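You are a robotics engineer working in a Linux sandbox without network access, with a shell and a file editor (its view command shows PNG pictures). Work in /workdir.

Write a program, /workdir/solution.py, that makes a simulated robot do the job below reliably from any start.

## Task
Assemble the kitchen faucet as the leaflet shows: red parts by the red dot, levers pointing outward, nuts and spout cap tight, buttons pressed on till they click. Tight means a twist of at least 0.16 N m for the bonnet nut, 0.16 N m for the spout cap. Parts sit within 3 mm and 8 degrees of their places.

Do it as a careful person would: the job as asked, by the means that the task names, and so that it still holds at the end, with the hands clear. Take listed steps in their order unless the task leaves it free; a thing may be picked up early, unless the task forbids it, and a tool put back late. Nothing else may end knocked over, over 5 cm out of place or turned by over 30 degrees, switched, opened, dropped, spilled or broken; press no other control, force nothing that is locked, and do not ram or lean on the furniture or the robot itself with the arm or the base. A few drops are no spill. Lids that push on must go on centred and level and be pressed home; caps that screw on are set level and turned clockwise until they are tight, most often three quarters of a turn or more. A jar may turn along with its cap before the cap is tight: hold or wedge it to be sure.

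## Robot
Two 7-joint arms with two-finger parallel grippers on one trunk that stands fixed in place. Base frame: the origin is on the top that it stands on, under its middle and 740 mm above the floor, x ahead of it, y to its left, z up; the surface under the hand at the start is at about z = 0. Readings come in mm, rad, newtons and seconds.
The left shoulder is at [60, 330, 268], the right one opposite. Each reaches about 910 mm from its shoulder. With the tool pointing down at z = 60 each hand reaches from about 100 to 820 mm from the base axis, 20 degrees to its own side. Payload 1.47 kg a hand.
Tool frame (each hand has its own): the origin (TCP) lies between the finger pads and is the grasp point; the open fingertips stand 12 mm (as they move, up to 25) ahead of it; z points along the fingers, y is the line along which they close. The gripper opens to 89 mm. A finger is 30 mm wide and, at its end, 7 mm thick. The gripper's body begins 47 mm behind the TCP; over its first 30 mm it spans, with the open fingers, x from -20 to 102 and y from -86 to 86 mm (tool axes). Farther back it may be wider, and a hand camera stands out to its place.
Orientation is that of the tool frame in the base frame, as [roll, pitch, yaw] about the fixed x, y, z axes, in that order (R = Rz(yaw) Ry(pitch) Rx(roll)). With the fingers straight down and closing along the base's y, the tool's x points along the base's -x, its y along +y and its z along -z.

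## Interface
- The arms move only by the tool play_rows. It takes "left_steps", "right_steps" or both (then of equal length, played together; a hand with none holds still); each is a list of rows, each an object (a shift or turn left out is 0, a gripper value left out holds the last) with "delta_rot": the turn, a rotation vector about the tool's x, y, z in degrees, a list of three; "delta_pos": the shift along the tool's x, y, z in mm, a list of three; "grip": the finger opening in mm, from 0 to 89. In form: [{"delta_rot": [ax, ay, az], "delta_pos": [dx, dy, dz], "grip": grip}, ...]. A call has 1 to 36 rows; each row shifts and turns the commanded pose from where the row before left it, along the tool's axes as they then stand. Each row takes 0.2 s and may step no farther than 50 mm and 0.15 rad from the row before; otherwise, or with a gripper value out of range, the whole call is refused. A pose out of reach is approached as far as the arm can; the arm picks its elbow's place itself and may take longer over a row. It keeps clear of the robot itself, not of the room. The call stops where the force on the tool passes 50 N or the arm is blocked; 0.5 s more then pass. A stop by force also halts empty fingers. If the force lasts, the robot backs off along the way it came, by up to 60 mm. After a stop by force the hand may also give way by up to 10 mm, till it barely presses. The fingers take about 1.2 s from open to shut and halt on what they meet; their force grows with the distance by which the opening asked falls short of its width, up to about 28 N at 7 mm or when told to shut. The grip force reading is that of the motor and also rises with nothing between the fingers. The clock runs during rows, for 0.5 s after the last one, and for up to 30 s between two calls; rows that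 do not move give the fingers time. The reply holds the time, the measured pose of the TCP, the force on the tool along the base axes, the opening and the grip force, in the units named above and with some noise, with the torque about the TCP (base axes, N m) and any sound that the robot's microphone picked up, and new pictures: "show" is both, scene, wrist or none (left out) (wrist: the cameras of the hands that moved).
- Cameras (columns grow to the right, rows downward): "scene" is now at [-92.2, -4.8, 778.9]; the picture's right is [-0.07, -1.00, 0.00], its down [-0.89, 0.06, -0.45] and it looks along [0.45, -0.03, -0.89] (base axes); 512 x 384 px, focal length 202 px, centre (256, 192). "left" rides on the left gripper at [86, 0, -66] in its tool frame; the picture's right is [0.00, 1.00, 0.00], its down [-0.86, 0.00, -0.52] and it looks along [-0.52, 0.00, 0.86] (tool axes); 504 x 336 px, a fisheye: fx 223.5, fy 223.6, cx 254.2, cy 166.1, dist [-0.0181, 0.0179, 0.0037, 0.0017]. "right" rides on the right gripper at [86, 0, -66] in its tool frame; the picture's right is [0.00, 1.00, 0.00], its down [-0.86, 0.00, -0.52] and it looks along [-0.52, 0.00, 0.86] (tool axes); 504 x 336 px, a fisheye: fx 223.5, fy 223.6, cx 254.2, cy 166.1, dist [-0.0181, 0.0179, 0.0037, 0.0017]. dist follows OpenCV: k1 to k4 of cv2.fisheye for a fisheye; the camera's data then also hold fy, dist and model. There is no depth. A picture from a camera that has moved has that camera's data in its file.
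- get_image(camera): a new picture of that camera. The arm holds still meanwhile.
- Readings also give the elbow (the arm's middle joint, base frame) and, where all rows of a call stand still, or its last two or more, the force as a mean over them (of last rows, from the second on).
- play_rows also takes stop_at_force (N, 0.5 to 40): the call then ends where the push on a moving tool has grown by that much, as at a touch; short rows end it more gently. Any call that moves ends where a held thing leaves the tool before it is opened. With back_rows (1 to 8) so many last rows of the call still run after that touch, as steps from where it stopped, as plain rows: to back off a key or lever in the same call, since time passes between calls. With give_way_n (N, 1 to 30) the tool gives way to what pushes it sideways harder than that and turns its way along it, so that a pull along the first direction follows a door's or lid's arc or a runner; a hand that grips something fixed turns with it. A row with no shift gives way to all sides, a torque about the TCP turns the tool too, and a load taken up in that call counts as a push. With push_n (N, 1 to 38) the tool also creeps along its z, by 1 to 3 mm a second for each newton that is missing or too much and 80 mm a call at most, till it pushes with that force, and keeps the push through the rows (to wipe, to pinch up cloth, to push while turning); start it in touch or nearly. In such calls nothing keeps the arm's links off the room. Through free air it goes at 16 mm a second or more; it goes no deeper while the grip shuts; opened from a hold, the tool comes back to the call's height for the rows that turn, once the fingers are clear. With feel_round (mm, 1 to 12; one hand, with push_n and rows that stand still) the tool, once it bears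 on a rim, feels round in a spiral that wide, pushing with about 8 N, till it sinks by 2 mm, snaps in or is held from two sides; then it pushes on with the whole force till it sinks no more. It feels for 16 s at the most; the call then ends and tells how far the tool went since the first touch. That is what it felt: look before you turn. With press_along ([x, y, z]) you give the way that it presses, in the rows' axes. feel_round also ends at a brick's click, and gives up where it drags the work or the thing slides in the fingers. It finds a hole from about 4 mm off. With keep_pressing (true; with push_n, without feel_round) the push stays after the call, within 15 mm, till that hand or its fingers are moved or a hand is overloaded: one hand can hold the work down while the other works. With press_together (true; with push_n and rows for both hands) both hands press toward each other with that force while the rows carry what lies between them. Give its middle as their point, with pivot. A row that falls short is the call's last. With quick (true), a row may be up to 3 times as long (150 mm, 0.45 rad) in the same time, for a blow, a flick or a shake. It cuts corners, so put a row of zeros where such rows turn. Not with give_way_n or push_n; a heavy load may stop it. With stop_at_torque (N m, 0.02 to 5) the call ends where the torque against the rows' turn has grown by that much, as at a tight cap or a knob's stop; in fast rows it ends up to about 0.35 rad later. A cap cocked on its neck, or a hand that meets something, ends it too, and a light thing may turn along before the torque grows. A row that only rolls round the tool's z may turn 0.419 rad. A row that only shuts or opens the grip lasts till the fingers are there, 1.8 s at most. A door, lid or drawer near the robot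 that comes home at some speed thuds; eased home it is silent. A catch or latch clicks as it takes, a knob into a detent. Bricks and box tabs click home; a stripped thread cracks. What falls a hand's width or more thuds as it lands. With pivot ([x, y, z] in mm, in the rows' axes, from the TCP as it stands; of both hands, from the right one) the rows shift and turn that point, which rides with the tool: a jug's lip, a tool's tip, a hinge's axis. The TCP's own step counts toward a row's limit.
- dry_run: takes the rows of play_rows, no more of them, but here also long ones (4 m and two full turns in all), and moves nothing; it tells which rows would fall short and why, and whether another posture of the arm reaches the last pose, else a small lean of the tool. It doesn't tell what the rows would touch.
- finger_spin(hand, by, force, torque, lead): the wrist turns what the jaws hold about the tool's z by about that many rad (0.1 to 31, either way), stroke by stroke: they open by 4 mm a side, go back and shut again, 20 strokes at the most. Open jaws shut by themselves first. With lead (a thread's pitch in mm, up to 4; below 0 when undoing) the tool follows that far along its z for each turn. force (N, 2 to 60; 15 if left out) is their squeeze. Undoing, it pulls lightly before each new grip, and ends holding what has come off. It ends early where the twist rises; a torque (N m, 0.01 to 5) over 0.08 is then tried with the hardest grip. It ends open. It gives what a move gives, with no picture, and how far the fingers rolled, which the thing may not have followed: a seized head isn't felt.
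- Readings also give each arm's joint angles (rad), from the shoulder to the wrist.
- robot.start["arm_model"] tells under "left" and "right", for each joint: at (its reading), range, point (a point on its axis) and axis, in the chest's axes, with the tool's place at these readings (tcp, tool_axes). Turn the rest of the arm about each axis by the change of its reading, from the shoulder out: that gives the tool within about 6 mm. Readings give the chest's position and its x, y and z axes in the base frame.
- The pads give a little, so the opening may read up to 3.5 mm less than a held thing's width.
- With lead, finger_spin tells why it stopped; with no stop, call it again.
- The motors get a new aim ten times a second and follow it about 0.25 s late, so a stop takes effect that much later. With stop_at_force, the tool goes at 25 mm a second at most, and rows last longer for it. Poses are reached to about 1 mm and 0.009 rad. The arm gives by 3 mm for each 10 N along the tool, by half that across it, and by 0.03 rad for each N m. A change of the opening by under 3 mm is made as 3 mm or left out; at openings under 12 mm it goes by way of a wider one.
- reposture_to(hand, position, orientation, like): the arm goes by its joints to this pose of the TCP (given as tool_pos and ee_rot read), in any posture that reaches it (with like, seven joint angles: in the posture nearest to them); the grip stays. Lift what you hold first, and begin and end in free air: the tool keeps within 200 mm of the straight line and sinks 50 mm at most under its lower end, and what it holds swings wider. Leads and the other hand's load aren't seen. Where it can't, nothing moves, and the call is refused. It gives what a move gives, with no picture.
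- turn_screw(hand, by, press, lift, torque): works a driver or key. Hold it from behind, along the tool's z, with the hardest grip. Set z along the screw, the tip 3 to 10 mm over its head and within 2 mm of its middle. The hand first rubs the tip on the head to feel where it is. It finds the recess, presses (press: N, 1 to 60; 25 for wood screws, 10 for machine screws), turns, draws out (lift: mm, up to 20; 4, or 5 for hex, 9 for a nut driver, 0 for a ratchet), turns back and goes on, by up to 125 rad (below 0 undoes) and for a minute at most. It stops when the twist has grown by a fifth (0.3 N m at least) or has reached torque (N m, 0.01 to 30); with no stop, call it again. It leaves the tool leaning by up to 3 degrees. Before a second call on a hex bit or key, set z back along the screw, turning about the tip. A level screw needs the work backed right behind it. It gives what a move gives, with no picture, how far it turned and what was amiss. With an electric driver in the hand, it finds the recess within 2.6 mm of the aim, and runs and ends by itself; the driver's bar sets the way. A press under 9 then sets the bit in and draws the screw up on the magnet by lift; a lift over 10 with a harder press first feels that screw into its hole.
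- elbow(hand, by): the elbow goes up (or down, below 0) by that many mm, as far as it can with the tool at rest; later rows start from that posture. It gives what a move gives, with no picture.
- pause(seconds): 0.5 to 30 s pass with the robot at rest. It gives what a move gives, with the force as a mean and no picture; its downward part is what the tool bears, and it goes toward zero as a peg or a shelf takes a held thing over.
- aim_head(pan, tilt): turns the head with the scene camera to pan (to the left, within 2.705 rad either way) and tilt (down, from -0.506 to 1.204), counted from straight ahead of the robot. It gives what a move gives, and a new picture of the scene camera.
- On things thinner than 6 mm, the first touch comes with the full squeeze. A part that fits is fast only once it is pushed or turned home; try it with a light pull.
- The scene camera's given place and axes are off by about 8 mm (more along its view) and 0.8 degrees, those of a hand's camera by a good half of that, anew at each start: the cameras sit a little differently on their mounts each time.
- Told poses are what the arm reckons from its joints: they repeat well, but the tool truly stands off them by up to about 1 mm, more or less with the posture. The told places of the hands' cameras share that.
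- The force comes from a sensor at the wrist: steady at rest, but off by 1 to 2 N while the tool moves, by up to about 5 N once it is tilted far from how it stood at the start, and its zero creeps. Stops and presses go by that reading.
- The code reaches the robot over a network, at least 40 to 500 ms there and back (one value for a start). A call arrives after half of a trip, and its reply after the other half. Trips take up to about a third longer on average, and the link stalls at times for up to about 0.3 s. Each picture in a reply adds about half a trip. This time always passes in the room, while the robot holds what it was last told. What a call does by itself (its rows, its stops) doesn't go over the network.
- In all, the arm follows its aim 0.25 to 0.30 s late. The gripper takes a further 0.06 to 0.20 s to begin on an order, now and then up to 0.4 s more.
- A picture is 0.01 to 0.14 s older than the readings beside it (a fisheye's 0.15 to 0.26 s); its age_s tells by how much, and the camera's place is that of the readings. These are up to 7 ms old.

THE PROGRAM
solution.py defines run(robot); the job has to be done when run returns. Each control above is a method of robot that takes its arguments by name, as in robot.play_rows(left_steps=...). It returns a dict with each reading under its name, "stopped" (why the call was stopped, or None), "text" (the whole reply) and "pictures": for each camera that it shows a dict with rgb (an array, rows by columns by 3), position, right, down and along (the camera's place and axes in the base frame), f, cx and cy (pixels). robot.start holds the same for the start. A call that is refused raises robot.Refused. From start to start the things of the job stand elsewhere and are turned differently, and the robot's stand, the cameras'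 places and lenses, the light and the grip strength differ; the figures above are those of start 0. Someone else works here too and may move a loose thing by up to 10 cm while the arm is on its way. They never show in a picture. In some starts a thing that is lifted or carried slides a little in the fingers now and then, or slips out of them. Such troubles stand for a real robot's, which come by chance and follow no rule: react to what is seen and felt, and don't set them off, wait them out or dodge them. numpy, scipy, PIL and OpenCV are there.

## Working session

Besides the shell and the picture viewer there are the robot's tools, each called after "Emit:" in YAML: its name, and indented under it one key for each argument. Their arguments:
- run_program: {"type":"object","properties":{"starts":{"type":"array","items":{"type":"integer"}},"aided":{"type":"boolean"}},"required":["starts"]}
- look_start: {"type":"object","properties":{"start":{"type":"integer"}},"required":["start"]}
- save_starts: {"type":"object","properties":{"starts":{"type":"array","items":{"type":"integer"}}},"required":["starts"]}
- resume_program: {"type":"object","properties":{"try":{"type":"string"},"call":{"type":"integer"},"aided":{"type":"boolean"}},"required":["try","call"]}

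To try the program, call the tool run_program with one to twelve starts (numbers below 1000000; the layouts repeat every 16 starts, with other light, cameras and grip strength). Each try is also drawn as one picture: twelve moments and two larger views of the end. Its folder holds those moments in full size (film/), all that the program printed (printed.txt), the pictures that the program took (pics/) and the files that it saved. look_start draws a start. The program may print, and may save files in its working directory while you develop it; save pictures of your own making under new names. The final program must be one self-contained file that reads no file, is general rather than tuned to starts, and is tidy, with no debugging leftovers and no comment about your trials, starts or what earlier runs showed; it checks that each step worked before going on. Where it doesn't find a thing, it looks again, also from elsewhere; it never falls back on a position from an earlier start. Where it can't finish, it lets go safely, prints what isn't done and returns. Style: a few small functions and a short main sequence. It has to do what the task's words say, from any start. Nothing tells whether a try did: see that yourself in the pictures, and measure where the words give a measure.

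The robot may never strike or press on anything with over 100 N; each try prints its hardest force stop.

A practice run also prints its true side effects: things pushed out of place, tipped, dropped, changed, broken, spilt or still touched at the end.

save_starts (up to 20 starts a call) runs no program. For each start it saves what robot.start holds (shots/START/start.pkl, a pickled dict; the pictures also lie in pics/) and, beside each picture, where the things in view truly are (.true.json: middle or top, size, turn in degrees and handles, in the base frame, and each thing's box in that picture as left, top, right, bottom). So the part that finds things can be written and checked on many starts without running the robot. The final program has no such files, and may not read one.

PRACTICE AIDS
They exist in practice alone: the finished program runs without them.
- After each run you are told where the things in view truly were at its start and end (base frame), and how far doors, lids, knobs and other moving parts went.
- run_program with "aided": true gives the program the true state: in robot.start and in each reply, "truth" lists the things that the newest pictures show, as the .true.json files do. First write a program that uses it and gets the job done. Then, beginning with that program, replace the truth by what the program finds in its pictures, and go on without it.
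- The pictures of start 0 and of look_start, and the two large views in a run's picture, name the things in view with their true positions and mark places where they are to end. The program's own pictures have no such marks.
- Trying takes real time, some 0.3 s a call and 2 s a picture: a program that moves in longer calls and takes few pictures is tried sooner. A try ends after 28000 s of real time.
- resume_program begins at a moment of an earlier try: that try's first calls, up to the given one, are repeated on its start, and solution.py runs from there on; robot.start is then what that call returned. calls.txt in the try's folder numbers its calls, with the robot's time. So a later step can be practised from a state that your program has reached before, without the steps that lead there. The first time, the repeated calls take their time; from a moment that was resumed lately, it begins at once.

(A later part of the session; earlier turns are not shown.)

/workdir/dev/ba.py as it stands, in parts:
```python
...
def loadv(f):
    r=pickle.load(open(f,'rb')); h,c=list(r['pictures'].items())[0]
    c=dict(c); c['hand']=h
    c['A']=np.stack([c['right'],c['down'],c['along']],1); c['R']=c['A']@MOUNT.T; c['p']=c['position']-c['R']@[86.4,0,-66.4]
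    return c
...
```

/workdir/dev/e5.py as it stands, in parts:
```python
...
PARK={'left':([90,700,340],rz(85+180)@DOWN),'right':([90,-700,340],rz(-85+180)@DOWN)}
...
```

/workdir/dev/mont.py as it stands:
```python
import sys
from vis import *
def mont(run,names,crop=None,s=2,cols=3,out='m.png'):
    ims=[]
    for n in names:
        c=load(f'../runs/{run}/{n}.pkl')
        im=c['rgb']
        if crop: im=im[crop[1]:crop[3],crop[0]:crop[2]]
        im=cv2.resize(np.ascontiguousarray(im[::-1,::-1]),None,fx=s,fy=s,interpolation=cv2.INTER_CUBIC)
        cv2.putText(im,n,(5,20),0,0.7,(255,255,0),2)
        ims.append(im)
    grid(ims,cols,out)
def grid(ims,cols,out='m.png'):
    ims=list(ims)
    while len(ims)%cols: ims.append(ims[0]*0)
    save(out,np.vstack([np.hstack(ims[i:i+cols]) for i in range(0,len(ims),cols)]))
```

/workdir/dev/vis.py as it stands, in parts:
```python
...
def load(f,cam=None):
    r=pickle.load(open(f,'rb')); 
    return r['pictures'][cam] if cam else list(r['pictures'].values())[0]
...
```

Emit:
run_program:
  starts: [4,5,6,7,8,9,10,11,12,13,14,15]
  aided: true

```text
start 4: the program ran to its end; ended at 206 s after 122 calls; force stops 0; side effects: none; picture: runs/008_start4/film.png
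truly, at the start (base frame, mm): hot cartridge middle [107.0, 140.0, 30.0], turned 133.0 degrees; bell cover middle [289.0, 253.0, 20.0], turned -110.0 degrees; lever handle middle [61.0, -196.0, 8.0], turned 57.0 degrees; cold cartridge middle [300.0, 82.0, 30.0], turned -138.0 degrees; bell cover middle [320.0, 402.0, 20.0], turned -31.0 degrees; lever handle middle [185.0, -327.0, 8.0], turned -69.0 degrees; spray diverter middle [319.0, 148.0, 14.0], turned -1.0 degrees; bearing ring middle [297.0, 501.0, 5.0], turned 123.0 degrees; swivel spout middle [475.0, -229.0, 24.0], turned -69.0 degrees; bonnet nut middle [256.0, 20.0, 8.0], turned 174.0 degrees; hot button middle [187.0, -93.0, 6.0], turned -120.0 degrees; bonnet nut middle [182.0, 222.0, 8.0], turned -21.0 degrees; cold button middle [182.0, -37.0, 6.0], turned -102.0 degrees; spout cap middle [308.0, -162.0, 16.0], turned -81.0 degrees; leaflet middle [601.0, 167.0, 133.0], turned -103.0 degrees
truly, at the end (base frame, mm): hot cartridge middle [107.0, 140.0, 30.0], turned 133.0 degrees; bell cover middle [289.0, 253.0, 20.0], turned -110.0 degrees; lever handle middle [61.0, -196.0, 8.0], turned 57.0 degrees; cold cartridge middle [300.0, 82.0, 30.0], turned -138.0 degrees; bell cover middle [320.0, 402.0, 20.0], turned -31.0 degrees; lever handle middle [185.0, -327.0, 8.0], turned -69.0 degrees; spray diverter middle [319.0, 148.0, 14.0], turned -1.0 degrees; bearing ring middle [297.0, 501.0, 5.0], turned 123.0 degrees; swivel spout middle [475.0, -229.0, 24.0], turned -69.0 degrees; bonnet nut middle [256.0, 20.0, 8.0], turned 174.0 degrees; hot button middle [187.0, -93.0, 6.0], turned -120.0 degrees; bonnet nut middle [182.0, 222.0, 8.0], turned -21.0 degrees; cold button middle [182.0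, -37.0, 6.0], turned -102.0 degrees; spout cap middle [308.0, -162.0, 16.0], turned -81.0 degrees
left psi 3.2244372314781446 32.00500151770834
right psi 321.3413159566776 321.5778711768264

start 5: the program ran to its end; ended at 183 s after 120 calls; force stops 0; side effects: none; picture: runs/008_start5/film.png
truly, at the start (base frame, mm): hot cartridge middle [459.0, 304.0, 30.0], turned 69.0 degrees; bell cover middle [281.0, 371.0, 20.0], turned 93.0 degrees; lever handle middle [219.0, -172.0, 8.0], turned 86.0 degrees; cold cartridge middle [215.0, 297.0, 30.0], turned 73.0 degrees; bell cover middle [506.0, 435.0, 20.0], turned -43.0 degrees; lever handle middle [313.0, -320.0, 8.0], turned -93.0 degrees; spray diverter middle [340.0, 376.0, 14.0], turned 52.0 degrees; bearing ring middle [226.0, 72.0, 5.0], turned -127.0 degrees; swivel spout middle [438.0, -330.0, 55.0], turned -10.0 degrees; bonnet nut middle [77.0, 61.0, 8.0], turned -180.0 degrees; hot button middle [131.0, -211.0, 6.0], turned -62.0 degrees; bonnet nut middle [232.0, 219.0, 8.0], turned 22.0 degrees; cold button middle [294.0, -32.0, 6.0], turned 149.0 degrees; spout cap middle [278.0, -224.0, 16.0], turned -156.0 degrees; leaflet middle [620.0, 122.0, 133.0], turned -88.0 degrees
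truly, at the end (base frame, mm): hot cartridge middle [459.0, 304.0, 30.0], turned 69.0 degrees; bell cover middle [281.0, 371.0, 20.0], turned 93.0 degrees; lever handle middle [219.0, -172.0, 8.0], turned 86.0 degrees; cold cartridge middle [215.0, 297.0, 30.0], turned 73.0 degrees; bell cover middle [506.0, 435.0, 20.0], turned -43.0 degrees; lever handle middle [313.0, -320.0, 8.0], turned -93.0 degrees; spray diverter middle [340.0, 376.0, 14.0], turned 52.0 degrees; bearing ring middle [226.0, 72.0, 5.0], turned -127.0 degrees; swivel spout middle [438.0, -330.0, 55.0], turned -10.0 degrees; bonnet nut middle [77.0, 61.0, 8.0], turned -180.0 degrees; hot button middle [131.0, -211.0, 6.0], turned -62.0 degrees; bonnet nut middle [232.0, 219.0, 8.0], turned 22.0 degrees; spout cap middle [278.0, -224.0, 16.0], turned -156.0 degrees
left psi 346.6369369915855 331.0889705759981
right psi 313.87297159087836 313.7283493835341

start 6: the program ran to its end; ended at 190 s after 122 calls; force stops 0; side effects: none; picture: runs/008_start6/film.png
truly, at the start (base frame, mm): hot cartridge middle [483.0, 21.0, 30.0], turned -26.0 degrees; bell cover middle [306.0, 221.0, 20.0], turned 19.0 degrees; lever handle middle [158.0, -405.0, 8.0], turned 52.0 degrees; cold cartridge middle [487.0, 270.0, 30.0], turned -169.0 degrees; bell cover middle [266.0, -84.0, 20.0], turned -112.0 degrees; lever handle middle [331.0, -393.0, 8.0], turned 59.0 degrees; spray diverter middle [357.0, 350.0, 14.0], turned 46.0 degrees; bearing ring middle [105.0, 62.0, 5.0], turned 103.0 degrees; swivel spout middle [495.0, -382.0, 31.0], turned 64.0 degrees; bonnet nut middle [299.0, 27.0, 8.0], turned -86.0 degrees; hot button middle [181.0, -194.0, 6.0], turned 8.0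 degrees; bonnet nut middle [205.0, 336.0, 8.0], turned 27.0 degrees; cold button middle [150.0, -236.0, 6.0], turned 22.0 degrees; spout cap middle [315.0, -301.0, 16.0], turned 176.0 degrees; leaflet middle [638.0, 13.0, 133.0], turned -95.0 degrees
truly, at the end (base frame, mm): hot cartridge middle [483.0, 21.0, 30.0], turned -26.0 degrees; bell cover middle [306.0, 221.0, 20.0], turned 19.0 degrees; lever handle middle [158.0, -405.0, 8.0], turned 52.0 degrees; cold cartridge middle [487.0, 270.0, 30.0], turned -169.0 degrees; bell cover middle [266.0, -84.0, 20.0], turned -112.0 degrees; lever handle middle [331.0, -393.0, 8.0], turned 59.0 degrees; spray diverter middle [357.0, 350.0, 14.0], turned 46.0 degrees; bearing ring middle [105.0, 62.0, 5.0], turned 103.0 degrees; swivel spout middle [495.0, -382.0, 31.0], turned 64.0 degrees; bonnet nut middle [299.0, 27.0, 8.0], turned -86.0 degrees; hot button middle [181.0, -194.0, 6.0], turned 8.0 degrees; bonnet nut middle [205.0, 336.0, 8.0], turned 27.0 degrees; cold button middle [150.0, -236.0, 6.0], turned 22.0 degrees; spout cap middle [315.0, -301.0, 16.0], turned 176.0 degrees
left psi 7.831911176872241 21.405282307788156
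right psi 320.5295749980795 321.0049133816956

start 7: the program ran to its end; ended at 184 s after 120 calls; force stops 0; side effects: none; picture: runs/008_start7/film.png
truly, at the start (base frame, mm): hot cartridge middle [332.0, 229.0, 30.0], turned -174.0 degrees; bell cover middle [587.0, 56.0, 20.0], turned -42.0 degrees; lever handle middle [298.0, -136.0, 8.0], turned 16.0 degrees; cold cartridge middle [328.0, -192.0, 30.0], turned 174.0 degrees; bell cover middle [327.0, 83.0, 20.0], turned 125.0 degrees; lever handle middle [136.0, -543.0, 8.0], turned 61.0 degrees; spray diverter middle [209.0, -94.0, 14.0], turned -171.0 degrees; bearing ring middle [228.0, 232.0, 5.0], turned -13.0 degrees; swivel spout middle [352.0, -511.0, 24.0], turned 171.0 degrees; bonnet nut middle [214.0, -14.0, 8.0], turned -122.0 degrees; hot button middle [299.0, -293.0, 6.0], turned -120.0 degrees; bonnet nut middle [189.0, 165.0, 8.0], turned -134.0 degrees; cold button middle [197.0, -149.0, 6.0], turned -83.0 degrees; spout cap middle [193.0, -237.0, 16.0], turned -6.0 degrees; leaflet middle [615.0, -252.0, 133.0], turned -90.0 degrees
truly, at the end (base frame, mm): hot cartridge middle [332.0, 229.0, 30.0], turned -174.0 degrees; bell cover middle [587.0, 56.0, 20.0], turned -42.0 degrees; lever handle middle [298.0, -136.0, 8.0], turned 16.0 degrees; cold cartridge middle [328.0, -192.0, 30.0], turned 174.0 degrees; bell cover middle [327.0, 83.0, 20.0], turned 125.0 degrees; lever handle middle [136.0, -543.0, 8.0], turned 61.0 degrees; spray diverter middle [209.0, -94.0, 14.0], turned -171.0 degrees; bearing ring middle [228.0, 232.0, 5.0], turned -13.0 degrees; swivel spout middle [352.0, -511.0, 24.0], turned 171.0 degrees; bonnet nut middle [214.0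, -14.0, 8.0], turned -122.0 degrees; bonnet nut middle [189.0, 165.0, 8.0], turned -134.0 degrees; spout cap middle [193.0, -237.0, 16.0], turned -6.0 degrees
left psi 35.04742186199978 38.82319927976516
right psi 336.2787784621908 317.6817581699368

start 8: the program ran to its end; ended at 197 s after 121 calls; force stops 0; side effects: none; picture: runs/008_start8/film.png
truly, at the start (base frame, mm): hot cartridge middle [270.0, -54.0, 30.0], turned 57.0 degrees; bell cover middle [283.0, -122.0, 20.0], turned 82.0 degrees; lever handle middle [112.0, -453.0, 8.0], turned -9.0 degrees; cold cartridge middle [283.0, 181.0, 30.0], turned 117.0 degrees; bell cover middle [518.0, 126.0, 20.0], turned -7.0 degrees; lever handle middle [340.0, -584.0, 8.0], turned -32.0 degrees; spray diverter middle [344.0, 129.0, 14.0], turned 164.0 degrees; bearing ring middle [334.0, 270.0, 5.0], turned -178.0 degrees; swivel spout middle [505.0, -537.0, 24.0], turned 169.0 degrees; bonnet nut middle [261.0, 48.0, 8.0], turned 132.0 degrees; hot button middle [216.0, -417.0, 6.0], turned 123.0 degrees; bonnet nut middle [162.0, 205.0, 8.0], turned -122.0 degrees; cold button middle [270.0, -223.0, 6.0], turned 115.0 degrees; spout cap middle [288.0, -394.0, 16.0], turned 70.0 degrees; leaflet middle [621.0, -175.0, 133.0], turned -84.0 degrees
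truly, at the end (base frame, mm): hot cartridge middle [270.0, -54.0, 30.0], turned 57.0 degrees; bell cover middle [283.0, -122.0, 20.0], turned 82.0 degrees; lever handle middle [112.0, -453.0, 8.0], turned -9.0 degrees; cold cartridge middle [283.0, 181.0, 30.0], turned 117.0 degrees; bell cover middle [518.0, 126.0, 20.0], turned -7.0 degrees; lever handle middle [340.0, -584.0, 8.0], turned -32.0 degrees; spray diverter middle [344.0, 129.0, 14.0], turned 164.0 degrees; bearing ring middle [334.0, 270.0, 5.0], turned -178.0 degrees; swivel spout middle [505.0, -537.0, 24.0], turned 169.0 degrees; bonnet nut middle [261.0, 48.0, 8.0], turned 132.0 degrees; hot button middle [216.0, -417.0, 6.0], turned 123.0 degrees; bonnet nut middle [162.0, 205.0, 8.0], turned -122.0 degrees; cold button middle [270.0, -223.0, 6.0], turned 115.0 degrees; spout cap middle [288.0, -394.0, 16.0], turned 70.0 degrees
left psi 29.90948443708662 41.17232623980152
right psi 329.64405459488023 316.42125102064904

start 9: the program ran to its end; ended at 206 s after 120 calls; force stops 0; side effects: none; picture: runs/008_start9/film.png
truly, at the start (base frame, mm): hot cartridge middle [333.0, 330.0, 30.0], turned 18.0 degrees; bell cover middle [322.0, 74.0, 20.0], turned 12.0 degrees; lever handle middle [241.0, -571.0, 8.0], turned 17.0 degrees; cold cartridge middle [91.0, 109.0, 30.0], turned -166.0 degrees; bell cover middle [283.0, 163.0, 20.0], turned -137.0 degrees; lever handle middle [237.0, -286.0, 8.0], turned 27.0 degrees; spray diverter middle [327.0, -1.0, 14.0], turned -33.0 degrees; bearing ring middle [555.0, 269.0, 5.0], turned -49.0 degrees; swivel spout middle [443.0, -446.0, 25.0], turned -77.0 degrees; bonnet nut middle [187.0, -120.0, 8.0], turned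 20.0 degrees; hot button middle [273.0, -466.0, 6.0], turned 123.0 degrees; bonnet nut middle [188.0, 155.0, 8.0], turned 13.0 degrees; cold button middle [281.0, -370.0, 6.0], turned 131.0 degrees; spout cap middle [275.0, -175.0, 16.0], turned 156.0 degrees; leaflet middle [588.0, -120.0, 133.0], turned -89.0 degrees
truly, at the end (base frame, mm): hot cartridge middle [333.0, 330.0, 30.0], turned 18.0 degrees; bell cover middle [322.0, 74.0, 20.0], turned 12.0 degrees; lever handle middle [241.0, -571.0, 8.0], turned 17.0 degrees; cold cartridge middle [91.0, 109.0, 30.0], turned -166.0 degrees; bell cover middle [283.0, 163.0, 20.0], turned -137.0 degrees; lever handle middle [237.0, -286.0, 8.0], turned 27.0 degrees; spray diverter middle [327.0, -1.0, 14.0], turned -33.0 degrees; bearing ring middle [555.0, 269.0, 5.0], turned -49.0 degrees; swivel spout middle [443.0, -446.0, 25.0], turned -77.0 degrees; bonnet nut middle [187.0, -120.0, 8.0], turned 20.0 degrees; hot button middle [273.0, -466.0, 6.0], turned 123.0 degrees; bonnet nut middle [188.0, 155.0, 8.0], turned 13.0 degrees; cold button middle [281.0, -370.0, 6.0], turned 131.0 degrees; spout cap middle [275.0, -175.0, 16.0], turned 156.0 degrees
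left psi 38.292790587359406 39.68263597246141
right psi 337.33412545717977 317.796349728963

start 10: the program ran to its end; ended at 241 s after 120 calls; force stops 0; side effects: none; picture: runs/008_start10/film.png
truly, at the start (base frame, mm): hot cartridge middle [323.0, -130.0, 30.0], turned 80.0 degrees; bell cover middle [309.0, -55.0, 20.0], turned 62.0 degrees; lever handle middle [294.0, 27.0, 8.0], turned -174.0 degrees; cold cartridge middle [418.0, 144.0, 30.0], turned -128.0 degrees; bell cover middle [553.0, 231.0, 20.0], turned 38.0 degrees; lever handle middle [330.0, -372.0, 8.0], turned 5.0 degrees; spray diverter middle [177.0, 181.0, 14.0], turned -94.0 degrees; bearing ring middle [248.0, 318.0, 5.0], turned -69.0 degrees; swivel spout middle [345.0, -363.0, 24.0], turned 155.0 degrees; bonnet nut middle [251.0, 135.0, 8.0], turned -90.0 degrees; hot button middle [262.0, -393.0, 6.0], turned 153.0 degrees; bonnet nut middle [325.0, 222.0, 8.0], turned 151.0 degrees; cold button middle [249.0, -284.0, 6.0], turned -117.0 degrees; spout cap middle [296.0, -185.0, 16.0], turned 158.0 degrees; leaflet middle [639.0, -115.0, 133.0], turned -91.0 degrees
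truly, at the end (base frame, mm): hot cartridge middle [323.0, -130.0, 30.0], turned 80.0 degrees; bell cover middle [309.0, -55.0, 20.0], turned 62.0 degrees; lever handle middle [294.0, 27.0, 8.0], turned -174.0 degrees; cold cartridge middle [418.0, 144.0, 30.0], turned -128.0 degrees; bell cover middle [553.0, 231.0, 20.0], turned 38.0 degrees; lever handle middle [330.0, -372.0, 8.0], turned 5.0 degrees; spray diverter middle [177.0, 181.0, 14.0], turned -94.0 degrees; bearing ring middle [248.0, 318.0, 5.0], turned -69.0 degrees; swivel spout middle [345.0, -363.0, 24.0], turned 155.0 degrees; bonnet nut middle [251.0, 135.0, 8.0], turned -90.0 degrees; hot button middle [262.0, -393.0, 6.0], turned 153.0 degrees; bonnet nut middle [325.0, 222.0, 8.0], turned 151.0 degrees; cold button middle [249.0, -284.0, 6.0], turned -117.0 degrees; spout cap middle [296.0, -185.0, 16.0], turned 158.0 degrees
left psi 32.20532240587194 41.51610091688005
right psi 330.0454721827049 320.2027724685124

start 11: the program ran to its end; ended at 204 s after 121 calls; force stops 0; side effects: none; picture: runs/008_start11/film.png
truly, at the start (base frame, mm): hot cartridge middle [296.0, -75.0, 30.0], turned 113.0 degrees; bell cover middle [277.0, 57.0, 20.0], turned 13.0 degrees; lever handle middle [216.0, -83.0, 8.0], turned -101.0 degrees; cold cartridge middle [523.0, 288.0, 30.0], turned -135.0 degrees; bell cover middle [189.0, 268.0, 20.0], turned -112.0 degrees; lever handle middle [279.0, -281.0, 8.0], turned -94.0 degrees; spray diverter middle [498.0, 20.0, 14.0], turned 136.0 degrees; bearing ring middle [259.0, 378.0, 5.0], turned -118.0 degrees; swivel spout middle [443.0, -435.0, 22.0], turned -132.0 degrees; bonnet nut middle [135.0, 92.0, 8.0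], turned 135.0 degrees; hot button middle [144.0, -229.0, 6.0], turned -49.0 degrees; bonnet nut middle [239.0, 186.0, 8.0], turned 179.0 degrees; cold button middle [300.0, -25.0, 6.0], turned 59.0 degrees; spout cap middle [345.0, -286.0, 16.0], turned 168.0 degrees
truly, at the end (base frame, mm): hot cartridge middle [296.0, -75.0, 30.0], turned 113.0 degrees; bell cover middle [277.0, 57.0, 20.0], turned 13.0 degrees; lever handle middle [216.0, -83.0, 8.0], turned -101.0 degrees; cold cartridge middle [523.0, 288.0, 30.0], turned -135.0 degrees; bell cover middle [189.0, 268.0, 20.0], turned -112.0 degrees; lever handle middle [279.0, -281.0, 8.0], turned -94.0 degrees; bearing ring middle [259.0, 378.0, 5.0], turned -118.0 degrees; swivel spout middle [443.0, -435.0, 22.0], turned -132.0 degrees; bonnet nut middle [135.0, 92.0, 8.0], turned 135.0 degrees; hot button middle [144.0, -229.0, 6.0], turned -49.0 degrees; bonnet nut middle [239.0, 186.0, 8.0], turned 179.0 degrees; spout cap middle [345.0, -286.0, 16.0], turned 168.0 degrees
left psi 28.57579690458836 41.917171373471604
right psi 327.01923591278035 320.603842925104

start 12: the program ran to its end; ended at 196 s after 121 calls; force stops 0; side effects: none; picture: runs/008_start12/film.png
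truly, at the start (base frame, mm): hot cartridge middle [294.0, 249.0, 30.0], turned 63.0 degrees; bell cover middle [283.0, 133.0, 20.0], turned 44.0 degrees; lever handle middle [184.0, -306.0, 8.0], turned -66.0 degrees; cold cartridge middle [146.0, 179.0, 30.0], turned -77.0 degrees; bell cover middle [180.0, -169.0, 20.0], turned 92.0 degrees; lever handle middle [291.0, -594.0, 8.0], turned 87.0 degrees; spray diverter middle [463.0, -52.0, 14.0], turned 37.0 degrees; bearing ring middle [110.0, 51.0, 5.0], turned -8.0 degrees; swivel spout middle [444.0, -559.0, 29.0], turned -121.0 degrees; bonnet nut middle [259.0, -2.0, 8.0], turned -169.0 degrees; hot button middle [181.0, -481.0, 6.0], turned 117.0 degrees; bonnet nut middle [161.0, -18.0, 8.0], turned 71.0 degrees; cold button middle [231.0, -422.0, 6.0], turned 47.0 degrees; spout cap middle [295.0, -460.0, 16.0], turned -50.0 degrees; leaflet middle [597.0, -156.0, 133.0], turned -92.0 degrees
truly, at the end (base frame, mm): hot cartridge middle [294.0, 249.0, 30.0], turned 63.0 degrees; bell cover middle [283.0, 133.0, 20.0], turned 44.0 degrees; lever handle middle [184.0, -306.0, 8.0], turned -66.0 degrees; cold cartridge middle [146.0, 179.0, 30.0], turned -77.0 degrees; bell cover middle [180.0, -169.0, 20.0], turned 92.0 degrees; lever handle middle [291.0, -594.0, 8.0], turned 87.0 degrees; spray diverter middle [463.0, -52.0, 14.0], turned 37.0 degrees; bearing ring middle [110.0, 51.0, 5.0], turned -8.0 degrees; swivel spout middle [444.0, -559.0, 29.0], turned -121.0 degrees; bonnet nut middle [259.0, -2.0, 8.0], turned -169.0 degrees; hot button middle [181.0, -481.0, 6.0], turned 117.0 degrees; bonnet nut middle [161.0, -18.0, 8.0], turned 71.0 degrees; cold button middle [231.0, -422.0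, 6.0], turned 47.0 degrees; spout cap middle [295.0, -460.0, 16.0], turned -50.0 degrees
left psi 37.730711951032305 37.276213232911914
right psi 344.0506111382173 318.4266033036069

start 13: the program ran to its end; ended at 191 s after 124 calls; force stops 0; side effects: none; picture: runs/008_start13/film.png
truly, at the start (base frame, mm): hot cartridge middle [203.0, -112.0, 30.0], turned 114.0 degrees; bell cover middle [53.0, -101.0, 20.0], turned 134.0 degrees; lever handle middle [477.0, -439.0, 8.0], turned 0.0 degrees; cold cartridge middle [183.0, 314.0, 30.0], turned -27.0 degrees; bell cover middle [410.0, 167.0, 20.0], turned 103.0 degrees; lever handle middle [163.0, -246.0, 8.0], turned 41.0 degrees; spray diverter middle [405.0, -82.0, 14.0], turned -136.0 degrees; bearing ring middle [190.0, -56.0, 5.0], turned 78.0 degrees; swivel spout middle [338.0, -430.0, 55.0], turned -10.0 degrees; bonnet nut middle [86.0, 113.0, 8.0], turned 135.0 degrees; hot button middle [195.0, -343.0, 6.0], turned -12.0 degrees; bonnet nut middle [86.0, -5.0, 8.0], turned 111.0 degrees; cold button middle [148.0, -143.0, 6.0], turned 65.0 degrees; spout cap middle [251.0, -314.0, 16.0], turned 51.0 degrees; leaflet middle [553.0, -137.0, 133.0], turned -85.0 degrees
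truly, at the end (base frame, mm): hot cartridge middle [203.0, -112.0, 30.0], turned 114.0 degrees; bell cover middle [53.0, -101.0, 20.0], turned 134.0 degrees; lever handle middle [477.0, -439.0, 8.0], turned 0.0 degrees; cold cartridge middle [183.0, 314.0, 30.0], turned -27.0 degrees; bell cover middle [410.0, 167.0, 20.0], turned 103.0 degrees; lever handle middle [163.0, -246.0, 8.0], turned 41.0 degrees; bearing ring middle [190.0, -56.0, 5.0], turned 78.0 degrees; swivel spout middle [338.0, -430.0, 55.0], turned -10.0 degrees; bonnet nut middle [86.0, 113.0, 8.0], turned 135.0 degrees; hot button middle [195.0, -343.0, 6.0], turned -12.0 degrees; bonnet nut middle [86.0, -5.0, 8.0], turned 111.0 degrees; cold button middle [148.0, -143.0, 6.0], turned 65.0 degrees; spout cap middle [251.0, -314.0, 16.0], turned 51.0 degrees
left psi 31.985636455256262 41.401509357853854
right psi 327.30528947433146 320.48925136607784

start 14: the program ran to its end; ended at 174 s after 121 calls; force stops 0; side effects: none; picture: runs/008_start14/film.png
truly, at the start (base frame, mm): hot cartridge middle [488.0, 244.0, 30.0], turned -19.0 degrees; bell cover middle [322.0, 295.0, 20.0], turned 63.0 degrees; lever handle middle [145.0, -45.0, 8.0], turned 147.0 degrees; cold cartridge middle [387.0, 229.0, 30.0], turned -94.0 degrees; bell cover middle [238.0, 15.0, 20.0], turned -77.0 degrees; lever handle middle [334.0, -8.0, 8.0], turned -82.0 degrees; spray diverter middle [302.0, 124.0, 14.0], turned 23.0 degrees; bearing ring middle [89.0, 106.0, 5.0], turned -21.0 degrees; swivel spout middle [503.0, -328.0, 43.0], turned -131.0 degrees; bonnet nut middle [191.0, 234.0, 8.0], turned 140.0 degrees; hot button middle [264.0, -275.0, 6.0], turned 74.0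 degrees; bonnet nut middle [200.0, 311.0, 8.0], turned 60.0 degrees; cold button middle [241.0, -328.0, 6.0], turned -143.0 degrees; spout cap middle [318.0, -225.0, 16.0], turned -104.0 degrees; leaflet middle [617.0, -15.0, 133.0], turned -86.0 degrees
truly, at the end (base frame, mm): hot cartridge middle [488.0, 244.0, 30.0], turned -19.0 degrees; bell cover middle [322.0, 295.0, 20.0], turned 63.0 degrees; lever handle middle [145.0, -45.0, 8.0], turned 147.0 degrees; cold cartridge middle [387.0, 229.0, 30.0], turned -94.0 degrees; bell cover middle [238.0, 15.0, 20.0], turned -77.0 degrees; lever handle middle [334.0, -8.0, 8.0], turned -82.0 degrees; spray diverter middle [302.0, 124.0, 14.0], turned 23.0 degrees; bearing ring middle [89.0, 106.0, 5.0], turned -21.0 degrees; swivel spout middle [503.0, -328.0, 43.0], turned -131.0 degrees; bonnet nut middle [191.0, 234.0, 8.0], turned 140.0 degrees; hot button middle [264.0, -275.0, 6.0], turned 74.0 degrees; bonnet nut middle [200.0, 311.0, 8.0], turned 60.0 degrees; cold button middle [241.0, -328.0, 6.0], turned -143.0 degrees; spout cap middle [318.0, -225.0, 16.0], turned -104.0 degrees
left psi 14.632866685307167 41.286917798827716
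right psi 332.3580493472205 329.1982098520664

start 15: the program ran to its end; ended at 220 s after 122 calls; force stops 0; side effects: none; picture: runs/008_start15/film.png
truly, at the start (base frame, mm): hot cartridge middle [512.0, 136.0, 30.0], turned -11.0 degrees; bell cover middle [339.0, 114.0, 20.0], turned -37.0 degrees; lever handle middle [284.0, -223.0, 8.0], turned -22.0 degrees; cold cartridge middle [460.0, 302.0, 30.0], turned -94.0 degrees; bell cover middle [483.0, 75.0, 20.0], turned -85.0 degrees; lever handle middle [99.0, -511.0, 8.0], turned -127.0 degrees; spray diverter middle [310.0, -83.0, 14.0], turned -45.0 degrees; bearing ring middle [252.0, 134.0, 5.0], turned 124.0 degrees; swivel spout middle [487.0, -556.0, 24.0], turned -51.0 degrees; bonnet nut middle [203.0, -46.0, 8.0], turned 88.0 degrees; hot button middle [187.0, -353.0, 6.0], turned -162.0 degrees; bonnet nut middle [118.0, 50.0, 8.0], turned 82.0 degrees; cold button middle [148.0, -254.0, 6.0], turned -86.0 degrees; spout cap middle [308.0, -380.0, 16.0], turned -125.0 degrees; leaflet middle [661.0, -94.0, 133.0], turned -94.0 degrees
truly, at the end (base frame, mm): hot cartridge middle [512.0, 136.0, 30.0], turned -11.0 degrees; bell cover middle [339.0, 114.0, 20.0], turned -37.0 degrees; lever handle middle [284.0, -223.0, 8.0], turned -22.0 degrees; cold cartridge middle [460.0, 302.0, 30.0], turned -94.0 degrees; bell cover middle [483.0, 75.0, 20.0], turned -85.0 degrees; lever handle middle [99.0, -511.0, 8.0], turned -127.0 degrees; spray diverter middle [310.0, -83.0, 14.0], turned -45.0 degrees; bearing ring middle [252.0, 134.0, 5.0], turned 124.0 degrees; swivel spout middle [487.0, -556.0, 24.0], turned -51.0 degrees; bonnet nut middle [203.0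, -46.0, 8.0], turned 88.0 degrees; hot button middle [187.0, -353.0, 6.0], turned -162.0 degrees; bonnet nut middle [118.0, 50.0, 8.0], turned 82.0 degrees; cold button middle [148.0, -254.0, 6.0], turned -86.0 degrees; spout cap middle [308.0, -380.0, 16.0], turned -125.0 degrees
left psi 30.186680678784683 43.17767852275941
right psi 348.68761806685274 315.38992698941354
```

```bash
cd /workdir/dev
cat > data.py <<'E'
from ba import *
from mont import grid
import glob
def rundir(s): return f'../runs/{"007" if s<4 else "008"}_start{s}/'
def survey(s): return [loadv(rundir(s)+f'sv_{h}{i}.pkl') for h in('right','left') for i in range(7)]
def truth(s): return [t for k,t in sorted(pickle.load(open(rundir(s)+'truth.pkl','rb')).items(),key=lambda kv:kv[0][1][1])]
def near(s,i): return [loadv(f) for f in sorted(glob.glob(rundir(s)+f'near{i}_*.pkl'))]
E
python3 -c "
from data import *
grid([c['rgb'] for c in survey(11)[:8]+survey(4)[1:5]+survey(2)[2:6]],4)
for s in range(16): print(s,len(truth(s)),end='; ')
"
```

```text
0 15; 1 15; 2 15; 3 15; 4 15; 5 15; 6 15; 7 15; 8 15; 9 15; 10 15; 11 15; 12 15; 13 15; 14 15; 15 15; 
```

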